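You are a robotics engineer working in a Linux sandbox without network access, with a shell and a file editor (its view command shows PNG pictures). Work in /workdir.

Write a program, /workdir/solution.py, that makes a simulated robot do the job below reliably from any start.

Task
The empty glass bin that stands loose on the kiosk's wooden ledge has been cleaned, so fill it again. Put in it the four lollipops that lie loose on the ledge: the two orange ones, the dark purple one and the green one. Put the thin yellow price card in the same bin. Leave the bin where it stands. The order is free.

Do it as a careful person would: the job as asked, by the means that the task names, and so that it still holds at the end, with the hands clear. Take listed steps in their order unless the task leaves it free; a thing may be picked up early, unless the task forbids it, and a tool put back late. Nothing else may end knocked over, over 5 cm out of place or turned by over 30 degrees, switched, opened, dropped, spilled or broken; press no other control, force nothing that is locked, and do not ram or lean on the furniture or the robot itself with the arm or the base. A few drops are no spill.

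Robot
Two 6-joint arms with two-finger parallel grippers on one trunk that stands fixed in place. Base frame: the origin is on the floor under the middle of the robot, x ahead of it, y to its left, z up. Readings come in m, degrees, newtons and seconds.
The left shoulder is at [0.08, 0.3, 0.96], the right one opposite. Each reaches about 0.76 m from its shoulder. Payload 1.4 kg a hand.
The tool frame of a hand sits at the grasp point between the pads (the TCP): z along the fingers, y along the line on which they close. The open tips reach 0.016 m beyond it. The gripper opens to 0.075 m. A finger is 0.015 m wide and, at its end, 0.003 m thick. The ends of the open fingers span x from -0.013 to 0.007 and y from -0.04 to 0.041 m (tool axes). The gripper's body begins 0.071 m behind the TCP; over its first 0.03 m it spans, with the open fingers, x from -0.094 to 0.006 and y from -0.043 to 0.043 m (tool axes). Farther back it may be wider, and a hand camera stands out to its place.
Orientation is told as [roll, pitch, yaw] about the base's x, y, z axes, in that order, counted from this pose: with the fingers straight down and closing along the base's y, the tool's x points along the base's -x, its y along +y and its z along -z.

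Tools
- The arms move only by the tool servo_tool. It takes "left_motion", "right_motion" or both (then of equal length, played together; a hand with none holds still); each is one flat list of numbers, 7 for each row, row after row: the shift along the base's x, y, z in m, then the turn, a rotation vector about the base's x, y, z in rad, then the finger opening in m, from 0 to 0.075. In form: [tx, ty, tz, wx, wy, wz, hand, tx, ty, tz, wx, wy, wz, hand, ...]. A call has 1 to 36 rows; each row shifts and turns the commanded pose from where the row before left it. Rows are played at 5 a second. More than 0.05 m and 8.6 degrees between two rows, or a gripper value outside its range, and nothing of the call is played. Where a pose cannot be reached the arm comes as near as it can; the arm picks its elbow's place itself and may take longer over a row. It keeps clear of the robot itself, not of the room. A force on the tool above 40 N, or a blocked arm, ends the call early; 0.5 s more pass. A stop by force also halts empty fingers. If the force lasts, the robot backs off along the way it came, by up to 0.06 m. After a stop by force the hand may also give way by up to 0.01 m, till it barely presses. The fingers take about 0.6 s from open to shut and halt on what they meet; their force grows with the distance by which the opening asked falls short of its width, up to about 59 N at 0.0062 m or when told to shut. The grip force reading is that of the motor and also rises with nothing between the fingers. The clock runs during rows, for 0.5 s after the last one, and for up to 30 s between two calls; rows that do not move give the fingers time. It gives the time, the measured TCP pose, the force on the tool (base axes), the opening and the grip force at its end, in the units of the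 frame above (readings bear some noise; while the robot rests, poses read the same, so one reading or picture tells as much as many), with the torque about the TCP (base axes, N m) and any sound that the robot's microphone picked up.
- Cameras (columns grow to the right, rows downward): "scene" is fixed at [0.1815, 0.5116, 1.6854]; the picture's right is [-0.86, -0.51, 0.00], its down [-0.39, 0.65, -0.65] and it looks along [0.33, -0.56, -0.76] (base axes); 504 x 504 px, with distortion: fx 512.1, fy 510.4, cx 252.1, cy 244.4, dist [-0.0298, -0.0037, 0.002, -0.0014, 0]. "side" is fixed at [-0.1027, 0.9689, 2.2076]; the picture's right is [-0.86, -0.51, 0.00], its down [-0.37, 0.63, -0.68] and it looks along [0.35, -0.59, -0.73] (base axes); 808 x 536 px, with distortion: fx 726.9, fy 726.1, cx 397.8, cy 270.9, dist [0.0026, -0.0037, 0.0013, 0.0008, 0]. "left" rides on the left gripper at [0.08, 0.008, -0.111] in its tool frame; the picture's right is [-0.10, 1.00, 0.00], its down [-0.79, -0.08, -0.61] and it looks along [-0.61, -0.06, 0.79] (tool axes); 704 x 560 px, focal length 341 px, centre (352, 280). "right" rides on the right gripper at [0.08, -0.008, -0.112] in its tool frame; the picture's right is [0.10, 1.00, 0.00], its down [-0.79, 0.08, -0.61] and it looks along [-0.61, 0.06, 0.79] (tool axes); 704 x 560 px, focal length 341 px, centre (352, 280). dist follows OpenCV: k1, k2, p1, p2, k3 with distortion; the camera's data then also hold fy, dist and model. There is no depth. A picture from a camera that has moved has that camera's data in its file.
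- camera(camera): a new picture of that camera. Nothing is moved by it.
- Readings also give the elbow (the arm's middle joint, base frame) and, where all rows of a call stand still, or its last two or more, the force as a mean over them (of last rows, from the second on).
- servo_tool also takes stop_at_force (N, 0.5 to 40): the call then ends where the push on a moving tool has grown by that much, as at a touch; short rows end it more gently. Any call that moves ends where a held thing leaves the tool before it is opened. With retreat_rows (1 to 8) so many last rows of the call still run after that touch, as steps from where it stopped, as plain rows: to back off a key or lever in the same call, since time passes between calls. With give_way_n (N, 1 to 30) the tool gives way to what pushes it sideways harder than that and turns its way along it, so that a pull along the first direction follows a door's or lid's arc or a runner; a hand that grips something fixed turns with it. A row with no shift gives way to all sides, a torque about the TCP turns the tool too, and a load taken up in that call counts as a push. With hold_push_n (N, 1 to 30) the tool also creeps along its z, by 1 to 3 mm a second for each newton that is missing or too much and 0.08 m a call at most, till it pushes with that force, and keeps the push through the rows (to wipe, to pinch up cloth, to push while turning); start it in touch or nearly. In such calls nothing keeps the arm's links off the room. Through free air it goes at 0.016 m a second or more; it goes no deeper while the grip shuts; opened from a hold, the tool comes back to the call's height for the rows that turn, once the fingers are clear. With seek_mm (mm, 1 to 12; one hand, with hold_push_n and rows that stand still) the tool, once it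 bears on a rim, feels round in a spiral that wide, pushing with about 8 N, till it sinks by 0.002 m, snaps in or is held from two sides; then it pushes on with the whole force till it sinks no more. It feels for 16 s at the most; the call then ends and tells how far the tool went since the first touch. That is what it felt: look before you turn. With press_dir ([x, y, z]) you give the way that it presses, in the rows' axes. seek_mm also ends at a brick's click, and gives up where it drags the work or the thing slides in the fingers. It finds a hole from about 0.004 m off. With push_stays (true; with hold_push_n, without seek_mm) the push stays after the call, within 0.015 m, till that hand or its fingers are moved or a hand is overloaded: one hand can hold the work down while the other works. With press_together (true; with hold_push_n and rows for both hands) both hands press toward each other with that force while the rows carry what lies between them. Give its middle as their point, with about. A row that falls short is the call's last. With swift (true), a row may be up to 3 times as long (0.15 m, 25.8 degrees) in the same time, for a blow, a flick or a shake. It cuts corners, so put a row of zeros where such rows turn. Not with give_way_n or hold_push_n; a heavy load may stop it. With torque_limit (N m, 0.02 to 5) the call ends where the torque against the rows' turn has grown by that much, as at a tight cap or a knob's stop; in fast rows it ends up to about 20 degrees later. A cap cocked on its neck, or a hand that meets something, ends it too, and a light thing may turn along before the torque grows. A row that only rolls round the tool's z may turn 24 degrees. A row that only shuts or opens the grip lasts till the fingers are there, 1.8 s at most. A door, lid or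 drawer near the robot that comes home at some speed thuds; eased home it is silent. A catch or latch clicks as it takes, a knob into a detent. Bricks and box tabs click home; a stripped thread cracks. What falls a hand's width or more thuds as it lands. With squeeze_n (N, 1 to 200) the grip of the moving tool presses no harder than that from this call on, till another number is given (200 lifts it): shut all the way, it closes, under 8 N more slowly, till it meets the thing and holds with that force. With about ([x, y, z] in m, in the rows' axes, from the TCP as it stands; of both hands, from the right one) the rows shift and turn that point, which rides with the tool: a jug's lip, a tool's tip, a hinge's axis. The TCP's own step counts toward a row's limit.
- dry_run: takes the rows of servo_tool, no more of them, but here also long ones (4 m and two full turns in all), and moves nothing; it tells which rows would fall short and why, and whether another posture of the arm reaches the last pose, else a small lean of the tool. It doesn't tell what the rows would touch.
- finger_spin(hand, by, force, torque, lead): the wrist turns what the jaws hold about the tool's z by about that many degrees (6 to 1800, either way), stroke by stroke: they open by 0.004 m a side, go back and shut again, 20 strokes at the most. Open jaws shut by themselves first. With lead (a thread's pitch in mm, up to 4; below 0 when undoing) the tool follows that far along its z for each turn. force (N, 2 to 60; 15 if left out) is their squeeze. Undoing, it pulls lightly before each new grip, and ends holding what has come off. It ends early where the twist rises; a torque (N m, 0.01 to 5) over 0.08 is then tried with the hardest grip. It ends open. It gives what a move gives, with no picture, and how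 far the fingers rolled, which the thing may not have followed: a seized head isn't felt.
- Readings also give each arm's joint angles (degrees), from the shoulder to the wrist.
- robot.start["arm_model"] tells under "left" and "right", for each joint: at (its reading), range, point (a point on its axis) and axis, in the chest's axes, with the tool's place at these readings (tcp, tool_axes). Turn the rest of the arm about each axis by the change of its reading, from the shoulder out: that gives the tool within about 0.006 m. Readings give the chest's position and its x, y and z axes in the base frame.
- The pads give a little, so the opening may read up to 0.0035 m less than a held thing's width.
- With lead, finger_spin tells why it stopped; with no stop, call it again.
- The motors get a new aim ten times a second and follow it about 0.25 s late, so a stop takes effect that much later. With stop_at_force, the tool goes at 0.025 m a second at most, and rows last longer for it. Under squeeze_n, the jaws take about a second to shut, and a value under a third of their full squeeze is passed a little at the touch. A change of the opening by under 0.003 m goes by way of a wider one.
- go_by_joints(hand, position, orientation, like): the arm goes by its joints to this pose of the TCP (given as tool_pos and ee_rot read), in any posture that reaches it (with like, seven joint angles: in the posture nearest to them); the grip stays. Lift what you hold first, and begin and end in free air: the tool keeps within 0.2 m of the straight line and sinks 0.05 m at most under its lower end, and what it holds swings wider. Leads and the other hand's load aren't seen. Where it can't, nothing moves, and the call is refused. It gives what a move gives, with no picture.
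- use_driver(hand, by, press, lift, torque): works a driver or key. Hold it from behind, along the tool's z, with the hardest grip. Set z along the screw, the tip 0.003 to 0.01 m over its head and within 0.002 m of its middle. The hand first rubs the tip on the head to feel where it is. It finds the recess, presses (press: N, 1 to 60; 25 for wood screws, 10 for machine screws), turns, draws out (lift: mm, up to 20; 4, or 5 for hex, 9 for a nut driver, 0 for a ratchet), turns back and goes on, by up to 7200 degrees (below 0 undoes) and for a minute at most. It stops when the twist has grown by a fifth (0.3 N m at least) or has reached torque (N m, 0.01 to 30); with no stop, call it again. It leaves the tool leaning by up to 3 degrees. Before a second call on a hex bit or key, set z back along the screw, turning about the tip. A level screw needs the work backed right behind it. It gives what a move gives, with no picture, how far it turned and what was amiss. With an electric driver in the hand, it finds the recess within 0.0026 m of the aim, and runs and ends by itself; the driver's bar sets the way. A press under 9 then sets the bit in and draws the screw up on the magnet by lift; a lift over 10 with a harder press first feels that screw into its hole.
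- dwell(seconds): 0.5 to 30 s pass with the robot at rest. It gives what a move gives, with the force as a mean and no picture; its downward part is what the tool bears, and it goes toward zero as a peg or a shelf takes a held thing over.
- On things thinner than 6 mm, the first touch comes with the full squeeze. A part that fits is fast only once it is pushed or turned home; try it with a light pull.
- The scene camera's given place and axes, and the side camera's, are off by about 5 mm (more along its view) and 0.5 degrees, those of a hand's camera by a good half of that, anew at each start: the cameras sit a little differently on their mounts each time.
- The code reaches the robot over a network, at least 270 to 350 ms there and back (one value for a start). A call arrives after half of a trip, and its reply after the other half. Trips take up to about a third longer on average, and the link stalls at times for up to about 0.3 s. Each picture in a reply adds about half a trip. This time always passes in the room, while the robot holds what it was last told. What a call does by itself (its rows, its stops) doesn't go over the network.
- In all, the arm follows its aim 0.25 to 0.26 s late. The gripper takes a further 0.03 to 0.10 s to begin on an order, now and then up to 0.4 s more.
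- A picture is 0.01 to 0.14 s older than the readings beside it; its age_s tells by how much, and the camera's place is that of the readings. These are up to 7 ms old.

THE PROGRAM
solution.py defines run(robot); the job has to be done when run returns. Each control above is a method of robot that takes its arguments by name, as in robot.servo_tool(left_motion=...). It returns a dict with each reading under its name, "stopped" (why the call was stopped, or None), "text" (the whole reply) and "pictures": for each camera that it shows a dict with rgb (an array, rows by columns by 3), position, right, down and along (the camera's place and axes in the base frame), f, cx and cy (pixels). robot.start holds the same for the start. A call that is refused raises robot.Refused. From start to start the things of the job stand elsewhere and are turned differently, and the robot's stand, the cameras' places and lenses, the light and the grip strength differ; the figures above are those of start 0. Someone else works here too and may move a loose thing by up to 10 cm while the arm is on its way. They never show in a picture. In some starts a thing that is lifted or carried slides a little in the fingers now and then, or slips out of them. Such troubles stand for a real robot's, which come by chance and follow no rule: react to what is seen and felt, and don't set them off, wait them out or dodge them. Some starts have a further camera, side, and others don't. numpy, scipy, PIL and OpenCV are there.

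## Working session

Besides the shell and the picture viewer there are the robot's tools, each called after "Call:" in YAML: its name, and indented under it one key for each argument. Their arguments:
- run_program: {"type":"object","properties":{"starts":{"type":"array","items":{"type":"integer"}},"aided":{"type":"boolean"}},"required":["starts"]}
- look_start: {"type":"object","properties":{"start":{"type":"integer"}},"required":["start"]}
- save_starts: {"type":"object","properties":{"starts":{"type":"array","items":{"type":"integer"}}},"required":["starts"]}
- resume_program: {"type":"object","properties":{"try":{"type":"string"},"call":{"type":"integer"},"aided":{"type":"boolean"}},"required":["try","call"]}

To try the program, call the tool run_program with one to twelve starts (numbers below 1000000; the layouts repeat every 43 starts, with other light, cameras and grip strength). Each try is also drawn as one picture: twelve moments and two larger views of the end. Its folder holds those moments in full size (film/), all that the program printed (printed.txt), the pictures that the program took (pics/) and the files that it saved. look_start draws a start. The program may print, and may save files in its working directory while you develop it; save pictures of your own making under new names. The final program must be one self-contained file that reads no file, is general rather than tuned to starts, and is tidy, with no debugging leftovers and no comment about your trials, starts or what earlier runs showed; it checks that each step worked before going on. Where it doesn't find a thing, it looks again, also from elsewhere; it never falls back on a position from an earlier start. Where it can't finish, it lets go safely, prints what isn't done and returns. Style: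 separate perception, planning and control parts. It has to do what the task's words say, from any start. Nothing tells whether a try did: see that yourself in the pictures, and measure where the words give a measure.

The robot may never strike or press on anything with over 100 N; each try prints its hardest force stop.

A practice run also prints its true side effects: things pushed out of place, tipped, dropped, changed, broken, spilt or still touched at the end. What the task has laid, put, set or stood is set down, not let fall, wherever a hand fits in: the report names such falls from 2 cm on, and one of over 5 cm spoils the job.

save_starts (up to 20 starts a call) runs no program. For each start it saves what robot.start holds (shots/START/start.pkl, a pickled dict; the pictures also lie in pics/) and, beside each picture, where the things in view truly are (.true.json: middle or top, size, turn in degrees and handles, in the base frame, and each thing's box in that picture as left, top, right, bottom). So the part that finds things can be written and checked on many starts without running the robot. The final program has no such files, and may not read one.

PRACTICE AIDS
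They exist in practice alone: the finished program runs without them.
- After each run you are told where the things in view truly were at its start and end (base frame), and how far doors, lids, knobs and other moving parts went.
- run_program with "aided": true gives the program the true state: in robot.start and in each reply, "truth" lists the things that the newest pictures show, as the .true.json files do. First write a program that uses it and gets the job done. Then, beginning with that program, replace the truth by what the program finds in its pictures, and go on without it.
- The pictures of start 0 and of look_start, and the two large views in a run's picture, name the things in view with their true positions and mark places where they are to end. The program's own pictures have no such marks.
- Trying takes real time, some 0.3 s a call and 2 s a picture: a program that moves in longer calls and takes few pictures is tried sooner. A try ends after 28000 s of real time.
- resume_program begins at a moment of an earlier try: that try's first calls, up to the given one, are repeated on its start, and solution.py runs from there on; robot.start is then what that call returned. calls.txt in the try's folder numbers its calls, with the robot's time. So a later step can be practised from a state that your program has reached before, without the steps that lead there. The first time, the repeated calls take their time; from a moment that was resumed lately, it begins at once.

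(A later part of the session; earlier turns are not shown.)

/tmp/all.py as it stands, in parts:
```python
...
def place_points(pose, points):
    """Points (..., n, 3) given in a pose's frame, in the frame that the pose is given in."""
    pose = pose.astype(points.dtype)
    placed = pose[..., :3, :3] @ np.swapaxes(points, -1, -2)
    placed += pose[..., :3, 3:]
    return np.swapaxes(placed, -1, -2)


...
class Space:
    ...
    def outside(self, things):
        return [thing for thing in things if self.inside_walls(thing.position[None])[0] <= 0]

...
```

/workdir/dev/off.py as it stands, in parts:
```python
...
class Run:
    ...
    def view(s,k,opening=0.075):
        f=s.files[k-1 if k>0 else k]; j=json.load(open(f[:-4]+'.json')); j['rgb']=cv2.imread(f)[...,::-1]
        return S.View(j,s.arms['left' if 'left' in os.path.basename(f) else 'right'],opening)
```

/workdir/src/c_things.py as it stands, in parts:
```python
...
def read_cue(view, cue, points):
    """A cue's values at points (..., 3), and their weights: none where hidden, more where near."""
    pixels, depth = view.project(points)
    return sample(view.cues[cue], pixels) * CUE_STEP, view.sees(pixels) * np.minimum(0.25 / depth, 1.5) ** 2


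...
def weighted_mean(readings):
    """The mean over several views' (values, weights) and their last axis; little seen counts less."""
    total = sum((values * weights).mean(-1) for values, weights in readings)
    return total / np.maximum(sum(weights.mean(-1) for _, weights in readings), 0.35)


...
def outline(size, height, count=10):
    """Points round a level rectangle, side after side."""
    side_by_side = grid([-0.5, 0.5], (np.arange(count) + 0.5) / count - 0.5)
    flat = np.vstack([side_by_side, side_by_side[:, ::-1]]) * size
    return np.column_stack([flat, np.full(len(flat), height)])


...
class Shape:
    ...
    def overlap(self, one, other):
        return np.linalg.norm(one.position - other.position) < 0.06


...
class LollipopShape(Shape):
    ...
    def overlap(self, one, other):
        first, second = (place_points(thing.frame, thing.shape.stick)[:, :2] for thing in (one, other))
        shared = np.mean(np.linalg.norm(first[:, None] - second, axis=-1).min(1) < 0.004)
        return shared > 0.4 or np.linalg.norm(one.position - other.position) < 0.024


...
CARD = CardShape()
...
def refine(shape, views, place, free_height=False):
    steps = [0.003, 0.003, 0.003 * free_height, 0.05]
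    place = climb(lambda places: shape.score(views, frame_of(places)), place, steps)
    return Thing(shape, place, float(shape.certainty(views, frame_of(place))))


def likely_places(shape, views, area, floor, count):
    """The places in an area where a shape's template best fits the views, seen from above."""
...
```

```bash
cd /workdir/dev; cat > b2.py <<'E'
from off import *
ds=sorted(os.path.basename(os.path.dirname(p)) for p in glob.glob('/workdir/runs/0*/pics') if len(os.listdir(p))>120)
for d in ds[int(sys.argv[1])::2]:
    r=Run(d); s=''
    for ks in (range(17,29),range(-12,0)):
        vs=[r.view(k) for k in ks]
        c=sorted([S.refine(S.CARD,vs,p) for p in S.likely_places(S.CARD,vs,r.ledge.area,S.LEDGE_TOP,6)],key=lambda t:-t.certainty)
        k=[]
        for t in r.space.outside(c):
            if not any(S.CARD.overlap(t,o) for o in k): k.append(t)
        def sides(t):
            bands=(S.place_points(t.frame,S.outline(S.CARD_SIZE+g,0.0)).reshape(4,-1,3) for g in (-0.014,0.014))
            a,b=(S.weighted_mean([S.read_cue(v,'card',x) for v in vs]) for x in bands); return np.sort(a-b)[0]
        def pap(t): return S.weighted_mean([S.read_cue(v,'paper',S.place_points(t.frame,S.outline(S.CARD_SIZE-0.02,0.0))) for v in vs])
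        s+=' | '+' '.join('(%d %d) %.2f min%.2f p%.2f;'%(1e3*(t.place[0]-r.ledge.front),1e3*(t.place[1]-r.ledge.right_end),t.certainty,sides(t),pap(t)) for t in k[:2] if t.certainty>0.4)
    print(d,s,flush=True)
E
export OMP_NUM_THREADS=1; (python b2.py 0 >/tmp/o0 & python b2.py 1 >/tmp/o1; wait); sort /tmp/o0 /tmp/o1 | cut -c5-
```

```text
start134  | (45 69) 0.97 min0.96 p0.92; (121 547) 0.52 min0.18 p0.88; | (171 547) 0.54 min0.17 p0.68;
start215  | (46 61) 0.98 min0.97 p0.90; (171 538) 0.50 min0.18 p0.30; | (172 538) 0.52 min0.22 p0.32;
start218  | (83 54) 0.97 min0.95 p0.73; (173 545) 0.54 min0.14 p0.67; | (174 547) 0.53 min0.15 p0.59;
start223  | (42 85) 0.94 min0.86 p0.70; (174 546) 0.49 min0.12 p0.88; | (174 547) 0.55 min0.17 p0.92;
start237  | (74 67) 0.97 min0.94 p0.73; (172 550) 0.57 min0.13 p0.92; | (173 551) 0.57 min0.16 p0.83;
start240  | (47 65) 0.96 min0.94 p0.92; (172 542) 0.54 min0.14 p0.82; | (171 541) 0.60 min0.21 p0.66;
start243  | (37 67) 0.87 min0.69 p0.94; (173 526) 0.56 min0.15 p0.88; | (171 526) 0.61 min0.22 p0.87; (68 528) 0.40 min0.16 p0.66;
start246  | (49 73) 0.88 min0.72 p0.98; (174 541) 0.57 min0.12 p0.69; | (174 543) 0.55 min0.15 p0.65;
start249  | (47 57) 0.93 min0.90 p0.84; (172 535) 0.54 min0.11 p0.97; | (172 535) 0.59 min0.19 p0.98; (37 538) 0.45 min-0.15 p0.75;
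start65  | (75 70) 0.98 min0.97 p0.82; (172 553) 0.57 min0.13 p0.71; | (173 552) 0.57 min0.14 p0.66;
start301  | (46 63) 0.90 min0.86 p0.79; (171 541) 0.50 min0.18 p0.68; | (171 542) 0.52 min0.20 p0.69;
start302  | (46 63) 0.93 min0.92 p0.96; (120 543) 0.53 min0.18 p0.83; | (170 544) 0.50 min0.20 p0.52;
start303  | (32 66) 0.79 min0.60 p0.84; (170 541) 0.57 min0.19 p0.45; | (171 541) 0.53 min0.20 p0.46;
start304  | (84 49) 0.98 min0.96 p0.94; (173 542) 0.53 min0.17 p0.76; | (172 542) 0.54 min0.18 p0.55;
start305  | (46 57) 0.95 min0.92 p0.75; (171 535) 0.53 min0.20 p0.77; | (170 535) 0.57 min0.23 p0.80;
start306  | (46 66) 0.97 min0.96 p0.87; (120 545) 0.52 min0.18 p0.76; | (171 544) 0.57 min0.17 p0.82;
start307  | (46 63) 0.99 min0.99 p0.98; (172 543) 0.54 min0.12 p0.58; | (172 545) 0.55 min0.18 p0.62;
start308  | (49 84) 0.97 min0.96 p0.93; (171 547) 0.53 min0.17 p0.05; | (119 548) 0.50 min0.15 p0.05;
start309  | (43 86) 0.96 min0.91 p0.82; (176 547) 0.53 min0.12 p0.30; | (175 548) 0.55 min0.16 p0.56;
start310  | (81 61) 0.99 min0.99 p0.94; (172 544) 0.56 min0.17 p0.73; | (171 546) 0.54 min0.21 p0.67;
start311  | (36 130) 0.87 min0.81 p0.87; (172 543) 0.55 min0.14 p0.75; | (170 542) 0.62 min0.25 p0.96; (36 545) 0.48 min-0.15 p0.71;
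start312  | (45 65) 0.98 min0.96 p0.94; (174 544) 0.53 min0.12 p0.79; | (172 546) 0.52 min0.21 p0.58;
start313  | (63 64) 0.98 min0.96 p0.92; (174 553) 0.57 min0.14 p0.35; | (174 554) 0.56 min0.11 p0.41;
start314  | (46 64) 0.96 min0.96 p0.88; (172 541) 0.60 min0.18 p0.66; | (172 541) 0.55 min0.16 p0.71; (37 544) 0.41 min-0.18 p0.52;
start315  | (46 58) 0.96 min0.94 p0.82; (171 538) 0.59 min0.19 p0.44; | (172 538) 0.58 min0.20 p0.49;
start316  | (37 108) 0.89 min0.76 p0.94; (171 544) 0.55 min0.14 p0.71; | (172 545) 0.57 min0.16 p0.49;
start318  | (42 92) 0.91 min0.87 p0.86; (173 544) 0.53 min0.13 p0.74; | (173 546) 0.54 min0.15 p0.49;
start319  | (37 87) 0.86 min0.71 p0.92; (172 547) 0.56 min0.18 p0.38; | (172 547) 0.51 min0.19 p0.68;
start320  | (46 68) 0.98 min0.98 p0.81; (171 546) 0.57 min0.17 p0.78; | (170 547) 0.59 min0.22 p0.71;
start321  | (46 58) 0.98 min0.97 p0.96; (170 537) 0.53 min0.19 p0.53; | (171 538) 0.53 min0.24 p0.59;
start322  | (28 119) 0.82 min0.62 p0.85; (172 544) 0.55 min0.18 p0.90; | (171 544) 0.51 min0.16 p0.94;
start323  | (75 71) 0.97 min0.95 p0.86; (173 553) 0.54 min0.11 p0.93; | (174 554) 0.56 min0.14 p0.78;
start324  | (46 73) 0.93 min0.91 p0.90; (172 552) 0.47 min0.22 p0.09; | (171 553) 0.55 min0.22 p0.13;
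start325  | (46 57) 0.98 min0.96 p0.86; (121 535) 0.44 min0.17 p0.13; | (170 534) 0.55 min0.24 p0.15;
start328  | (45 60) 0.97 min0.93 p0.84; (170 538) 0.56 min0.20 p0.35; | (171 539) 0.47 min0.21 p0.30;
start329  | (38 72) 0.81 min0.59 p0.87; (172 530) 0.56 min0.13 p0.90; | (171 530) 0.60 min0.21 p0.82; (68 531) 0.41 min0.16 p0.62;
start331  | (47 57) 0.97 min0.96 p0.88; (169 537) 0.56 min0.23 p0.88; | (170 536) 0.58 min0.23 p0.85;
start332  | (51 77) 0.78 min0.59 p0.85; (173 548) 0.56 min0.14 p0.98; | (173 550) 0.56 min0.17 p0.95;
start335  | (47 60) 0.94 min0.93 p0.91; (174 540) 0.56 min0.16 p0.87; | (174 540) 0.56 min0.15 p0.64;
start336  | (46 64) 0.98 min0.98 p0.97; (171 542) 0.56 min0.16 p0.52; | (170 544) 0.55 min0.19 p0.25;
```

```bash
cd /workdir && wc -l src/*.py && cat final.sh && cat src/c_things.py
```

```text
  200 src/a_geometry.py
  184 src/b_views.py
  352 src/c_things.py
  431 src/d_plan.py
  163 src/e_control.py
  326 src/f_job.py
 1656 total
#!/bin/bash
cd /workdir; cat src/*.py | sed 's/^def main(robot):/def run(robot):/' > solution.py; python -m py_compile solution.py; rm -rf __pycache__


# ======================================================================================
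# Perception: the things on the ledge
# ======================================================================================

LEDGE_TOP = 0.93
LEDGE_DEPTH = 0.189
LEDGE_THICKNESS = 0.018
LEDGE_FREE_LENGTH = 0.61
HEAD_RADIUS = 0.0145
STICK_LENGTH = 0.0855
STICK_SLOPE = 0.145
STICK_AXIS = turn(1, STICK_SLOPE)[:, 0]
BIN_OUTER = np.array([0.160, 0.120])
BIN_WALL = 0.005
BIN_HEIGHT = 0.065
BIN_FLOOR = 0.004
CARD_SIZE = np.array([0.100, 0.070])
GRIPPER_PATCH = np.s_[440:540, 260:440]
BIN_AREA = np.array([[0.42, -0.25], [0.78, 0.25]])
FAINT_BIN, CLEAR_BIN = 0.25, 0.48
FARTHEST_MOVE = 0.11
CUE_STEP = np.float32(1e-4)


def ramp(values, zero, one):
    return np.clip((values - zero) / (one - zero), 0.0, 1.0)


def thin_lines(image):
    """What stands out from its surroundings as a thin line."""
    disc = cv2.getStructuringElement(cv2.MORPH_ELLIPSE, (17, 17))
    return cv2.morphologyEx(image, cv2.MORPH_TOPHAT, disc)


def colour_cues(rgb):
    """For each pixel, from 0 to 1, how much it looks like each material, and its light; kept in whole CUE_STEPs."""
    smooth = cv2.GaussianBlur(rgb.astype(np.float32), (0, 0), 0.6)
    grey = np.median(smooth[GRIPPER_PATCH], axis=(0, 1)) + 5
    light = np.log(smooth * (grey.mean() / grey) + 10)
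    red, yellow = light[..., 0] - light[..., 1], light[..., 1] - light[..., 2]
    wood = red > min(0.55, np.percentile(red, 95))
    bright = light[..., 1] - np.percentile(light[..., 1][wood], 80)
    detail = np.linalg.norm(cv2.morphologyEx(light, cv2.MORPH_GRADIENT, np.ones((5, 5))), axis=-1)
    green = ramp(red, 0.05, -0.1) * ramp(yellow, 0.1, 0.3) * ramp(bright, 0.0, 0.4)
    warm = ramp(red, -0.1, 0.05) * ramp(yellow - red, 0.5, 0.25) * ramp(bright + np.maximum(red, 0), -0.3, 0.1)
    cues = {
        "wrapper": np.maximum(green, warm),
        "blue": ramp(red + yellow, -0.15, -0.4),
        "print": ramp(detail, 0.15, 0.5),
        "stick": ramp(thin_lines(ramp(yellow - 0.6 * np.maximum(red, 0), -0.2, 0.7)), 0.08, 0.45),
        "glass": ramp(thin_lines(-red), 0.03, 0.3) * ramp(red, 0.25, 0.0),
        "card": ramp(bright, 0.3, 0.9) * ramp(np.abs(red), 0.5, 0.15) * ramp(yellow, 0.8, 0.5),
    }
    overexposed = ramp(smooth.min(-1), 210, 230)
    cues["paper"] = ramp(cues["card"], 0.6, 0.9) * np.maximum(ramp(yellow - red, 0.05, 0.15), overexposed)
    cues = {name: cv2.GaussianBlur(cue.astype(np.float32), (0, 0), 1.0) for name, cue in cues.items()}
    return {name: np.uint16(cue / CUE_STEP) for name, cue in {**cues, "light": light}.items()}


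def read_cue(view, cue, points):
    """A cue's values at points (..., 3), and their weights: none where hidden, more where near."""
    pixels, depth = view.project(points)
    return sample(view.cues[cue], pixels) * CUE_STEP, view.sees(pixels) * np.minimum(0.25 / depth, 1.5) ** 2


def read_contrast(view, points, across, full):
    """How much the colour changes from one side of the points to the other, with weights."""
    (one, weights), (other, too) = (read_cue(view, "light", points + side * across) for side in (1, -1))
    return np.minimum(np.linalg.norm(one - other, axis=-1) / full, 1.0), np.minimum(weights, too)


def weighted_mean(readings):
    """The mean over several views' (values, weights) and their last axis; little seen counts less."""
    total = sum((values * weights).mean(-1) for values, weights in readings)
    return total / np.maximum(sum(weights.mean(-1) for _, weights in readings), 0.35)


def frame_of(places):
    """Poses for places given as (x, y, z, yaw)."""
    return make_pose(turn(2, places[..., 3]), places[..., :3])


def outline(size, height, count=10):
    """Points round a level rectangle, side after side."""
    side_by_side = grid([-0.5, 0.5], (np.arange(count) + 0.5) / count - 0.5)
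    flat = np.vstack([side_by_side, side_by_side[:, ::-1]]) * size
    return np.column_stack([flat, np.full(len(flat), height)])


@dataclass(eq=False)
class Shape:
    """How a kind of thing looks: cues expected (weight above 0) or not at points in its own frame."""
    name: str
    height: float
    half_turns: int
    least_certainty: float
    layers: list

    def score(self, views, frames):
        total = 0.0
        for cue, weight, points in self.layers:
            spots = place_points(frames, points)
            total = total + weight * weighted_mean([read_cue(view, cue, spots) for view in views])
        return total

    def certainty(self, views, frame):
        return self.score(views, frame)

    def overlap(self, one, other):
        return np.linalg.norm(one.position - other.position) < 0.06


class BinShape(Shape):
    """The glass bin, which shows by its edges."""

    RIM = outline(BIN_OUTER - BIN_WALL, BIN_HEIGHT - 0.001)

    def __init__(self):
        super().__init__("bin", 0.0, 1, 0.38, [
            ("glass", 0.6, self.RIM), ("glass", 0.2, outline(BIN_OUTER - BIN_WALL, 0.002)),
            ("glass", 0.2, grid(*np.outer(BIN_OUTER - BIN_WALL, [-0.5, 0.5]), np.linspace(0.01, 0.055, 5)))])

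    def certainty(self, views, frame):
        """High only if the rim shows on all sides."""
        rim = place_points(frame, self.RIM).reshape(4, -1, 3)
        return np.sort(weighted_mean([read_cue(view, "glass", rim) for view in views]))[:3].mean()


class CardShape(Shape):
    """A card lying flat: pale within its outline and not outside it."""

    def __init__(self):
        super().__init__("card", 0.001, 1, 0.65, [
            ("card", side, np.vstack([outline(CARD_SIZE - side * gap, 0.0) for gap in (0.002, 0.007, 0.012)]))
            for side in (1, -1)])

    def certainty(self, views, frame):
        """High only if all sides show, with room for views that disagree by some millimetres."""
        bands = (place_points(frame, outline(CARD_SIZE + gap, 0.0)).reshape(4, -1, 3) for gap in (-0.014, 0.014))
        within, without = (weighted_mean([read_cue(view, "card", band) for view in views]) for band in bands)
        return np.sort(within - without)[:3].mean()


class LollipopShape(Shape):
    """A lollipop, with its frame in the middle of its head and its stick toward x, sloping down."""

    DISC = np.vstack([radius * heading(np.arange(8) * np.pi / 4) for radius in (0.005, 0.010)])
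    RING = heading(np.arange(24) * np.pi / 12)[:, :2]

    def __init__(self, stick_slope):
        self.sloping = make_pose(turn(1, stick_slope), np.zeros(3))
        self.stick = np.outer(np.linspace(0.032, 0.082, 14), self.sloping[:3, 0])
        super().__init__("lollipop", HEAD_RADIUS, 2, 0.42, [
            ("print", 0.4, self.DISC), ("print", -0.3, 0.025 * heading(np.linspace(0.8, 5.5, 14))),
            ("stick", 0.6, self.stick), ("stick", -0.5, np.vstack([self.stick + [0, y, 0] for y in (-0.01, 0.01)]))])

    def readings(self, views, frames):
        """For each view: the ball's outline, the colours within it, the stick and what lies beside that."""
        middle, stick = frames[..., None, :3, 3], place_points(frames, self.stick)
        for view in views:
            across = unit(np.cross(middle - view.position, UP))
            ring = self.RING @ np.concatenate([across, unit(np.cross(across, middle - view.position))], -2)
            aside = 0.007 * unit(np.cross(stick - view.position, stick - middle))
            yield (read_contrast(view, middle + HEAD_RADIUS * ring, 0.0015 * ring, 0.6),
                   read_cue(view, "wrapper", middle + 0.009 * ring), read_cue(view, "stick", stick),
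                   read_cue(view, "stick", np.concatenate([stick + aside, stick - aside], -2)))

    def score(self, views, frames):
        rim, wrapper, stick, beside = map(weighted_mean, zip(*self.readings(views, frames)))
        return rim + 0.3 * wrapper + 0.6 * stick - 0.3 * beside

    def certainty(self, views, frame):
        """High only with an outline all round, a wrapper's colours within it and a stick that stands out."""
        rims, *others = zip(*self.readings(views, frame))
        wrapper, stick, beside = map(weighted_mean, others)
        arcs = weighted_mean([(values.reshape(6, 4), weights.reshape(6, 4)) for values, weights in rims])
        return np.sqrt(np.sort(arcs)[:3].mean() * max(stick - beside, 0.0) * wrapper)

    def overlap(self, one, other):
        first, second = (place_points(thing.frame, thing.shape.stick)[:, :2] for thing in (one, other))
        shared = np.mean(np.linalg.norm(first[:, None] - second, axis=-1).min(1) < 0.004)
        return shared > 0.4 or np.linalg.norm(one.position - other.position) < 0.024


BIN = BinShape()
CARD = CardShape()
CARD_IN_BIN = Shape("card", 0.03, 2, 0.63, [
    ("paper", 1.0, grid(np.linspace(-0.04, 0.04, 9), np.linspace(-0.02, 0.02, 5), [0.0]) @ turn(0, 1.0))])
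LOLLIPOP = LollipopShape(STICK_SLOPE)
PILED_LOLLIPOPS = [LOLLIPOP, LollipopShape(-0.1), LollipopShape(-0.35)]


@dataclass(eq=False)
class Thing:
    shape: Shape
    place: np.ndarray
    certainty: float

    @property
    def position(self):
        return self.place[:3]

    @property
    def frame(self):
        return frame_of(self.place)

    def around(self, reach):
        return self.position[:2] + [[-reach], [reach]]

    def shift_from(self, other):
        """How far the thing is from another's place, with a turn counted by the way that its ends make."""
        return np.linalg.norm((self.place - other.place) * [1.0, 1.0, 1.0, 0.06])


def climb(score, start, steps):
    """The values near `start` with the best score; a step of 0 holds a value."""
    moves = grid(*[[0.0, -step, step] if step else [0.0] for step in steps])
    best, scale = np.array(start, float), 1.0
    for _ in range(30):
        scores = score(best + scale * moves)
        best = best + scale * moves[scores.argmax()]
        scale = scale if scores.argmax() else scale / 2
        if scale < 0.1:
            break
    return best


def refine(shape, views, place, free_height=False):
    steps = [0.003, 0.003, 0.003 * free_height, 0.05]
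    place = climb(lambda places: shape.score(views, frame_of(places)), place, steps)
    return Thing(shape, place, float(shape.certainty(views, frame_of(place))))


def likely_places(shape, views, area, floor, count):
    """The places in an area where a shape's template best fits the views, seen from above."""
    cell, reach = 0.003, 40
    xs, ys = (np.arange(low - reach * cell, high + reach * cell, cell) for low, high in area.T)
    yaws = np.radians(np.arange(0, 180 * shape.half_turns, 5))
    fits = np.zeros((len(yaws), len(xs), len(ys)), np.float32)
    for cue, weight, points in shape.layers:
        plane = grid(xs, ys, [floor + shape.height + points[:, 2].mean()])[:, None]
        plan = weighted_mean([read_cue(view, cue, plane) for view in views]).reshape(len(xs), len(ys))
        plan = cv2.GaussianBlur(plan.astype(np.float32), (0, 0), 0.6)
        for fit, yaw in zip(fits, yaws):
            kernel = np.zeros((2 * reach + 1,) * 2, np.float32)
            cells = np.rint(points @ turn(2, yaw).T / cell).astype(int) + reach
            np.add.at(kernel, (cells[:, 0], cells[:, 1]), weight / len(points))
            fit += cv2.filter2D(plan, -1, kernel)
    peaks = fits == maximum_filter(fits, (9, 7, 7), mode="wrap")
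    cells = np.argwhere(peaks[:, reach:-reach, reach:-reach]) + [0, reach, reach]
    turned, i, j = cells[np.argsort(-fits[tuple(cells.T)])[:4 * count]].T
    places = np.column_stack([xs[i], ys[j], np.full(len(i), floor + shape.height), yaws[turned]])
    nearby = grid(*[[0.0, -0.003, 0.003]] * 2, [0.0], [0.0, -0.05, 0.05])
    scores = shape.score(views, frame_of(places[:, None] + nearby)).max(1)
    return places[np.argsort(-scores)[:count]]


def distinct(things):
    """The things that are certain enough, the clearest first, and each only once."""
    kept = []
    for thing in sorted(things, key=lambda thing: -thing.certainty):
        repeated = any(thing.shape.overlap(thing, other) for other in kept)
        if thing.certainty > thing.shape.least_certainty and not repeated:
            kept.append(thing)
    return kept


def find(shape, views, area, floor=LEDGE_TOP, free_height=False, tries=6):
    """The things of a shape that the views show in an area."""
    places = likely_places(shape, views, area, floor, tries)
    return distinct(refine(shape, views, place, free_height) for place in places)


@dataclass
class Ledge:
    """The ledge's front edge (x) and the side of the carton that ends its free part on the right (y)."""
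    front: float
    right_end: float

    @property
    def area(self):
        return np.array([self.front, self.right_end]) + [[-0.003, 0.0], [LEDGE_DEPTH + 0.003, LEDGE_FREE_LENGTH]]


def find_bin_again(bin_, views, ledge):
    """The bin as new views show it, or None.

    Clutter can pass for glass, so it takes far clearer views to believe that the bin
    has been moved than to confirm the place where it stood.
    """
    stayed = refine(BIN, views, bin_.place)
    nearby = find(BIN, views, np.clip(bin_.around(FARTHEST_MOVE), *ledge.area))
    if nearby and nearby[0].certainty > max(CLEAR_BIN, stayed.certainty + 0.15):
        return nearby[0]
    if stayed.certainty > CLEAR_BIN:
        return stayed
    return bin_ if stayed.certainty > FAINT_BIN and stayed.shift_from(bin_) < 0.012 else None


def level_on(bin_, views):
    """The small shift and turn after which the bin stands upright on a ledge at LEDGE_TOP."""
    def leaning(values):
        return make_pose(turn(0, values[..., 4]) @ turn(1, values[..., 5]) @ turn(2, values[..., 3]), values[..., :3])

    best = climb(lambda values: BIN.score(views, leaning(values)), [*bin_.place, 0, 0], [0.001] * 3 + [0.01] * 3)
    return frame_of(np.array([best[0], best[1], LEDGE_TOP, best[3]])) @ np.linalg.inv(leaning(best))


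def find_front_edge(views):
    """The x and yaw of the ledge's front, from its three long edges and the plain wood between them."""
    lines = [(0.0, 0.0, 1.0), (0.0, -LEDGE_THICKNESS, 1.0), (LEDGE_DEPTH, 0.0, 1.0),
             (0.0, -LEDGE_THICKNESS / 2, -1.0), (0.008, 0.0, -1.0), (LEDGE_DEPTH - 0.008, 0.0, -1.0)]

    def score(values):
        frames = make_pose(turn(2, values[:, 1]), values[:, :1] * [1.0, 0.0, 0.0] + LEDGE_TOP * UP)
        total = 0.0
        for behind, height, weight in lines:
            points = place_points(frames, grid([behind], np.linspace(-0.24, 0.24, 33), [height]))
            total = total + weight * weighted_mean([read_contrast(
                view, points, 0.0012 * unit(np.cross(points - view.position, [0, 1, 0])), 0.25) for view in views])
        return total

    guesses = grid(np.arange(0.40, 0.62, 0.002), np.radians(np.arange(-3.0, 3.1, 1.0)))
    return climb(score, guesses[score(guesses).argmax()], [0.001, 0.008])


def find_right_end(views, front):
    """The y of the blue carton's side."""
    ys = np.arange(-0.10, -0.42, -0.002)
    faces = grid(ys, front + np.linspace(0.03, 0.15, 13), LEDGE_TOP + np.linspace(0.015, 0.03, 4))
    faces = faces[:, [1, 0, 2]].reshape(len(ys), -1, 3)
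    blue = weighted_mean([read_cue(view, "blue", faces) for view in views])
    return ys[np.argmax(blue > 0.5 * blue.max())]


def square_up(arms, views, change):
    """Moves the frame of the true poses by a small change."""
    for arm in arms.values():
        arm.levelling = change @ arm.levelling
    for view in views:
        view.locate()


def measure_ledge(arms, views, bin_):
    """Squares the true poses with the ledge and measures it."""
    square_up(arms, views, level_on(bin_, views))
    front, yaw = find_front_edge(views)
    square, seen = frame_of(np.array([[front, 0, 0, 0], [front, 0, 0, yaw]]))
    square_up(arms, views, square @ np.linalg.inv(seen))
    return Ledge(front, find_right_end(views, front))
```

```bash
cd /workdir && cat src/f_job.py && cat dev/b2.py
```

```text
# ======================================================================================
# The job
# ======================================================================================

LOLLIPOPS = 4
ROUNDS = 7
# Poses as (x, y, z, azimuth, tilt, roll) for the left hand; the right one mirrors them.
PARKED = (0.30, 0.38, 1.04, 15, 8, 0)
SURVEY = [(0.41, 0.22, 1.085, -10, 20, 0), (0.48, 0.17, 1.10, 0, 33, 0), (0.50, 0.13, 1.09, -10, 33, 65),
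          (0.44, 0.04, 1.09, -30, 33, 0), (0.52, 0.07, 1.10, -25, 38, -70), (0.52, 0.12, 1.09, -35, 52, 10),
          (0.38, 0.15, 1.07, 5, 60, 0), (0.35, 0.19, 1.05, -5, 85, -85)]
SURVEY_SHIFTS = np.outer(range(3), [-0.015, 0.0, 0.005])
# What each hand looks at in a scan, counted from the ledge's right end, and how scans differ.
SCAN = {"left": (0.50, 0.41, 0.32), "right": (0.05, 0.14, 0.23)}
OTHER_VIEWS = [(0.0, 0.0, 0.0), (0.03, 0.03, 0.0), (-0.03, -0.025, 0.0)]
ROLLED = ((50.0, 90.0), (-90.0, -50.0))
HOVER = 2
BALL_SQUEEZE = 30.0
BALL_WIDTHS = (0.023, 0.038)
FULL_SQUEEZE = 200.0


def mirrored(hand, x, y, z, azimuth, tilt, roll):
    side = SIDE[hand.name]
    return make_pose(attitude(side * azimuth, tilt, side * roll), [x, side * y, z])


def draw_back(hand):
    """Parks a hand while the kiosk isn't measured yet: first straight away from it, and only then outward."""
    hand.move(shifted(hand.pose, [PARKED[0] - hand.pose[0, 3], -0.01 * SIDE[hand.name], 0.02]))
    hand.move(mirrored(hand, *PARKED))


def obstacle_under(points):
    """Stands in for an unseen thing in the bin, on which the lowest of the points may have come to rest."""
    return Thing(LOLLIPOP, np.append(points[points[:, 2].argmin()] - HEAD_RADIUS * UP, 0.0), 0.0)


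def feasible(*approaches):
    """The first of the approaches, if all of them can be made."""
    if any(approach.cost > HOPELESS for approach in approaches):
        raise Trouble("there is no room for the hand")
    return approaches[0]


class Job:
    """Looks at the ledge, fetches what lies on it, and looks again till nothing is left."""

    def __init__(self, robot):
        self.hands = [Hand(robot, name) for name in HANDS]
        self.space, self.working, self.origin = None, None, None
        self.loose, self.card = [], None
        self.filled, self.lollipops_in, self.card_in = [], 0, False

    # ---- Getting about ----

    def planner(self, hand):
        return Planner(hand.arm, self.space)

    def travel(self, hand, goal, opening=WIDE_OPEN):
        """Takes a hand through free air, with the other one out of the way; a load keeps its grip."""
        if self.working is not hand:
            self.park()
            self.working = hand
        hand.withdraw()
        if not hand.holding:
            hand.asked_opening = float(opening)
        for _ in range(2):
            if hand.move(self.planner(hand).route(hand.pose, goal, max(hand.opening, hand.asked_opening), hand.load)):
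                return
        raise Trouble("the hand fell short of where it was sent")

    def park(self):
        if self.working:
            self.travel(self.working, mirrored(self.working, *PARKED))
            self.working = None

    def approach(self, hand, approach):
        self.travel(hand, feasible(approach).clear, approach.opening)
        hand.enter(approach.way)

    # ---- Looking ----

    def look_down(self, hand, target, rolls):
        self.travel(hand, self.planner(hand).viewpoint(target, rolls, hand.load))
        return hand.look()

    def look_twice(self, hand, target):
        return [self.look_down(hand, target, rolls) for rolls in ROLLED]

    def survey(self):
        """Gets to know the arms and the ledge, with more views if the first don't do; tells whether it did."""
        views = []
        return any(self.attempt(self.measure, views, shift) for shift in SURVEY_SHIFTS)

    def measure(self, views, shift):
        """Adds views of the kiosk to those so far, calibrates the arms by them and measures the ledge."""
        for hand in self.hands:
            draw_back(hand)
        for hand in self.hands:
            for pose in SURVEY:
                hand.move(shifted(mirrored(hand, *pose), shift))
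                views.append(hand.look())
            hand.move(mirrored(hand, *PARKED))
        arms = {hand.name: hand.arm for hand in self.hands}
        if Calibration(arms, views).solve() < 0.35:
            raise Trouble("the views don't agree")
        bins = find(BIN, views, BIN_AREA, free_height=True)
        if not bins:
            raise Trouble("the bin wasn't found")
        ledge = measure_ledge(arms, views, bins[0])
        x, y, _, yaw = bins[0].place
        self.space = Space(ledge, refine(BIN, views, np.array([x, y, LEDGE_TOP, yaw])))

    def scan(self, shift):
        """Looks over the whole ledge."""
        ledge, views = self.space.ledge, []
        for hand in self.hands:
            for rolls, order in zip(ROLLED, (1, -1)):
                for along in SCAN[hand.name][::order]:
                    target = np.array([ledge.front + LEDGE_DEPTH / 2, ledge.right_end + along, LEDGE_TOP])
                    views.append(self.look_down(hand, target + shift, rolls))
        if not self.locate_bin(views):
            raise Trouble("the bin isn't in view")
        self.note_contents(views)
        found = self.space.outside(find(LOLLIPOP, views, ledge.area, tries=16))
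        self.loose = [thing for rank, thing in enumerate(found)
                      if thing.certainty > 0.55 or rank < LOLLIPOPS - self.lollipops_in]
        self.card = next(iter(self.space.outside(find(CARD, views, ledge.area))), None)

    def locate_bin(self, views):
        """Notes where the views show the bin; tells whether they do."""
        found = find_bin_again(self.space.bin, views, self.space.ledge)
        self.space.bin = found or self.space.bin
        return found is not None

    def note_contents(self, views):
        def in_bin(shapes, reach, tries):
            area, floor = self.space.bin.around(reach), LEDGE_TOP + BIN_FLOOR
            return self.space.inside(distinct(
                thing for shape in shapes for thing in find(shape, views, area, floor, True, tries)))

        self.filled = in_bin(PILED_LOLLIPOPS, 0.08, 8)[:LOLLIPOPS]
        self.lollipops_in = max(self.lollipops_in, sum(thing.certainty > 0.6 for thing in self.filled))
        self.card_in |= bool(in_bin([CARD_IN_BIN], 0.05, 4))

    def look_at_bin(self, hand):
        """Makes sure where the bin stands, and gives the views."""
        target = np.maximum(self.space.bin.position, [self.space.ledge.front + LEDGE_DEPTH / 2, -np.inf, 0.0])
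        for shift in OTHER_VIEWS:
            views = self.look_twice(hand, target + shift)
            if self.locate_bin(views):
                return views
        raise Trouble("the bin isn't where it was")

    def look_for(self, hand, thing, within):
        """The thing as a close look shows it now, if it is no farther than that from where it was."""
        area = np.clip(thing.around(FARTHEST_MOVE), *self.space.ledge.area)
        found = self.space.outside(find(thing.shape, self.look_twice(hand, thing.position), area, tries=8))
        found.sort(key=lambda other: np.linalg.norm(other.position - thing.position))
        if not found or np.linalg.norm(found[0].position - thing.position) > within:
            raise Trouble(f"a {thing.shape.name} isn't where it was")
        return found[0]

    def still_there(self, hand, thing, least_certainty):
        """Tells whether a picture from where the hand is shows a thing at its noted place."""
        seen = refine(thing.shape, [hand.look()], thing.place)
        return seen.shift_from(thing) < 0.010 and seen.certainty > least_certainty

    # ---- Fetching ----

    def note_load(self, hand, take, load, width):
        """Notes what a hand now holds and how that gets back to where it was taken."""
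        hand.load, hand.load_width = load, width
        self.origin = (take, Approach(hand.way_out, take.opening))

    def put_back(self, hand):
        """Lays what the hand holds back where it was taken."""
        take, way_back = self.origin
        self.attempt(self.approach, hand, way_back)
        hand.release(take.opening)
        hand.way_out = take.way

    def deliver(self, hand, plan_put):
        """Lays what the hand holds in the bin; tells whether a new look shows the bin round that place."""
        for _ in range(3):
            try:
                put = feasible(plan_put())
                self.travel(hand, put.clear)
                if not self.still_there(hand, self.space.bin, 0.3):
                    self.look_at_bin(hand)
                    put = feasible(plan_put())
                    self.travel(hand, put.clear)
                hand.enter(put.way)
                if put.fall + (hand.pose - put.pose)[2, 3] > GREATEST_FALL:
                    self.filled.append(obstacle_under(place_points(hand.pose, hand.load)))
                    raise Trouble("the hand didn't get low enough in the bin")
            except Trouble as trouble:
                if not hand.holding:
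                    raise
                print(f"Trying again: {trouble}.")
            else:
                laid = place_points(hand.pose, hand.load.mean(0, keepdims=True))
                hand.release(put.opening)
                self.note_contents(self.look_at_bin(hand))
                return self.space.inside_walls(laid)[0] > 0
        raise Trouble("the way into the bin is blocked")

    def fetch_lollipop(self, thing):
        others = [other for other in self.loose if other is not thing]

        def plan(hand):
            return self.planner(hand).lollipop_to_bin(thing, others, self.filled)

        hand = min(self.hands, key=lambda hand: sum(step.cost for step in plan(hand)))
        for _ in range(2):
            thing = self.look_for(hand, thing, 0.03)
            take = feasible(*plan(hand))
            self.approach(hand, Approach(take.way[HOVER:], take.opening))
            if self.still_there(hand, thing, 0.3):
                break
        hand.enter(take.way[:HOVER + 1])
        width = hand.grip(BALL_SQUEEZE)
        if not BALL_WIDTHS[0] < width < BALL_WIDTHS[1]:
            hand.release(take.opening)
            raise Trouble("the fingers missed a lollipop's head")
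        held = np.linalg.inv(hand.pose) @ thing.frame
        held[1, 3] = 0.0
        self.note_load(hand, take, place_points(held, LOLLIPOP_POINTS), width)
        self.loose, before = others, self.lollipops_in
        if not self.deliver(hand, lambda: self.planner(hand).lollipop_into_bin(held, self.filled)):
            raise Trouble("a lollipop was let go beside the bin")
        self.lollipops_in = max(self.lollipops_in, before + 1)

    def slide_card(self, hand):
        """Draws the card toward the ledge's edge under the shut fingertips."""
        down, up = self.planner(hand).card_to_edge(self.card)
        self.approach(hand, Approach(shifted(down.way, 0.007 * UP), 0.0, down.cost))
        view = hand.look()
        seen = refine(CARD, [view], self.card.place, free_height=True)
        if np.linalg.norm(seen.position - self.card.position) > 0.015 or CARD.score([view], seen.frame) < 0.25:
            raise Trouble("the card isn't under the fingertips")
        try:
            hand.drag(up.pose)
        finally:
            moved = (hand.pose - down.pose)[:3, 3] * [1.0, 1.0, 0.0]
            hand.way_out = shifted(down.way, moved)
            self.card.place[:3] += moved

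    def fetch_card(self):
        hand = min(self.hands, key=lambda hand: self.planner(hand).card_to_edge(self.card)[0].cost)
        self.card = self.look_for(hand, self.card, 0.1)
        for _ in range(4):
            if self.card.position[0] < self.space.ledge.front + CARD_BALANCE + 0.006:
                break
            self.slide_card(hand)
            self.card = self.look_for(hand, self.card, 0.1)
        take = feasible(*self.planner(hand).card_to_bin(self.card, self.filled))
        self.approach(hand, take)
        if hand.grip(FULL_SQUEEZE) > LEDGE_THICKNESS / 3:
            hand.release(take.opening)
            self.space.ledge.front -= 0.003
            raise Trouble("the fingers pinched the ledge with the card")
        held = np.linalg.inv(take.pose) @ self.card.frame
        hand.way_out = shifted(take.pose, np.outer([0.0, 0.02, 0.05], UP))
        self.note_load(hand, take, place_points(held, CARD_POINTS), 0.0)
        hand.move(hand.way_out[1:], stride=0.012)
        if refine(CARD, [hand.look()], self.card.place).certainty > CARD.least_certainty:
            hand.load = NOTHING
            raise Trouble("the fingers missed the card")
        self.card, self.card_in = None, False
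        roll = 90.0 * np.sign(take.pose[2, 1])
        self.deliver(hand, lambda: self.planner(hand).card_into_bin(held, self.filled, roll))
        if not self.card_in:
            raise Trouble("the card that was laid in the bin isn't seen there")

    # ---- The whole ----

    def attempt(self, step, *arguments):
        """Does a step and tells whether it worked."""
        try:
            step(*arguments)
        except Trouble as trouble:
            print(f"Setback: {trouble}.")
            return False
        return True

    def fetch(self, step, *arguments):
        """Attempts to fetch a thing, and leaves the hand empty in any case."""
        self.attempt(step, *arguments)
        if self.working and self.working.holding:
            self.attempt(self.put_back, self.working)

    @property
    def undone(self):
        """What isn't known to be in the bin."""
        missing = max(LOLLIPOPS - self.lollipops_in, len(self.loose))
        lollipops = [f"{missing} of the lollipops"] if missing else []
        return lollipops + (["the price card"] if self.card or not self.card_in else [])

    def work(self):
        """Scans and fetches in rounds; the card waits for the lollipops, since it would cover the bin's floor."""
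        for round_ in range(ROUNDS):
            if not self.attempt(self.scan, np.array(OTHER_VIEWS[round_ % len(OTHER_VIEWS)])):
                continue
            if not self.undone or round_ == ROUNDS - 1 or (round_ > 2 and not self.loose and not self.card):
                return
            for thing in sorted(self.loose, key=lambda thing: thing.position[0]):
                self.fetch(self.fetch_lollipop, thing)
            if self.card and (self.lollipops_in >= LOLLIPOPS or round_ > 1):
                self.fetch(self.fetch_card)


def main(robot):
    job = Job(robot)
    if job.survey():
        job.work()
        for _ in range(3):
            if job.attempt(job.park):
                break
    if job.undone:
        print(f"Not done. Not seen in the bin: {' and '.join(job.undone)}.")
    else:
        print("The lollipops and the card are in the bin.")
from off import *
ds=sorted(os.path.basename(os.path.dirname(p)) for p in glob.glob('/workdir/runs/0*/pics') if len(os.listdir(p))>120)
for d in ds[int(sys.argv[1])::2]:
    r=Run(d); s=''
    for ks in (range(17,29),range(-12,0)):
        vs=[r.view(k) for k in ks]
        c=sorted([S.refine(S.CARD,vs,p) for p in S.likely_places(S.CARD,vs,r.ledge.area,S.LEDGE_TOP,6)],key=lambda t:-t.certainty)
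        k=[]
        for t in r.space.outside(c):
            if not any(S.CARD.overlap(t,o) for o in k): k.append(t)
        def sides(t):
            bands=(S.place_points(t.frame,S.outline(S.CARD_SIZE+g,0.0)).reshape(4,-1,3) for g in (-0.014,0.014))
            a,b=(S.weighted_mean([S.read_cue(v,'card',x) for v in vs]) for x in bands); return np.sort(a-b)[0]
        def pap(t): return S.weighted_mean([S.read_cue(v,'paper',S.place_points(t.frame,S.outline(S.CARD_SIZE-0.02,0.0))) for v in vs])
        s+=' | '+' '.join('(%d %d) %.2f min%.2f p%.2f;'%(1e3*(t.place[0]-r.ledge.front),1e3*(t.place[1]-r.ledge.right_end),t.certainty,sides(t),pap(t)) for t in k[:2] if t.certainty>0.4)
    print(d,s,flush=True)
```

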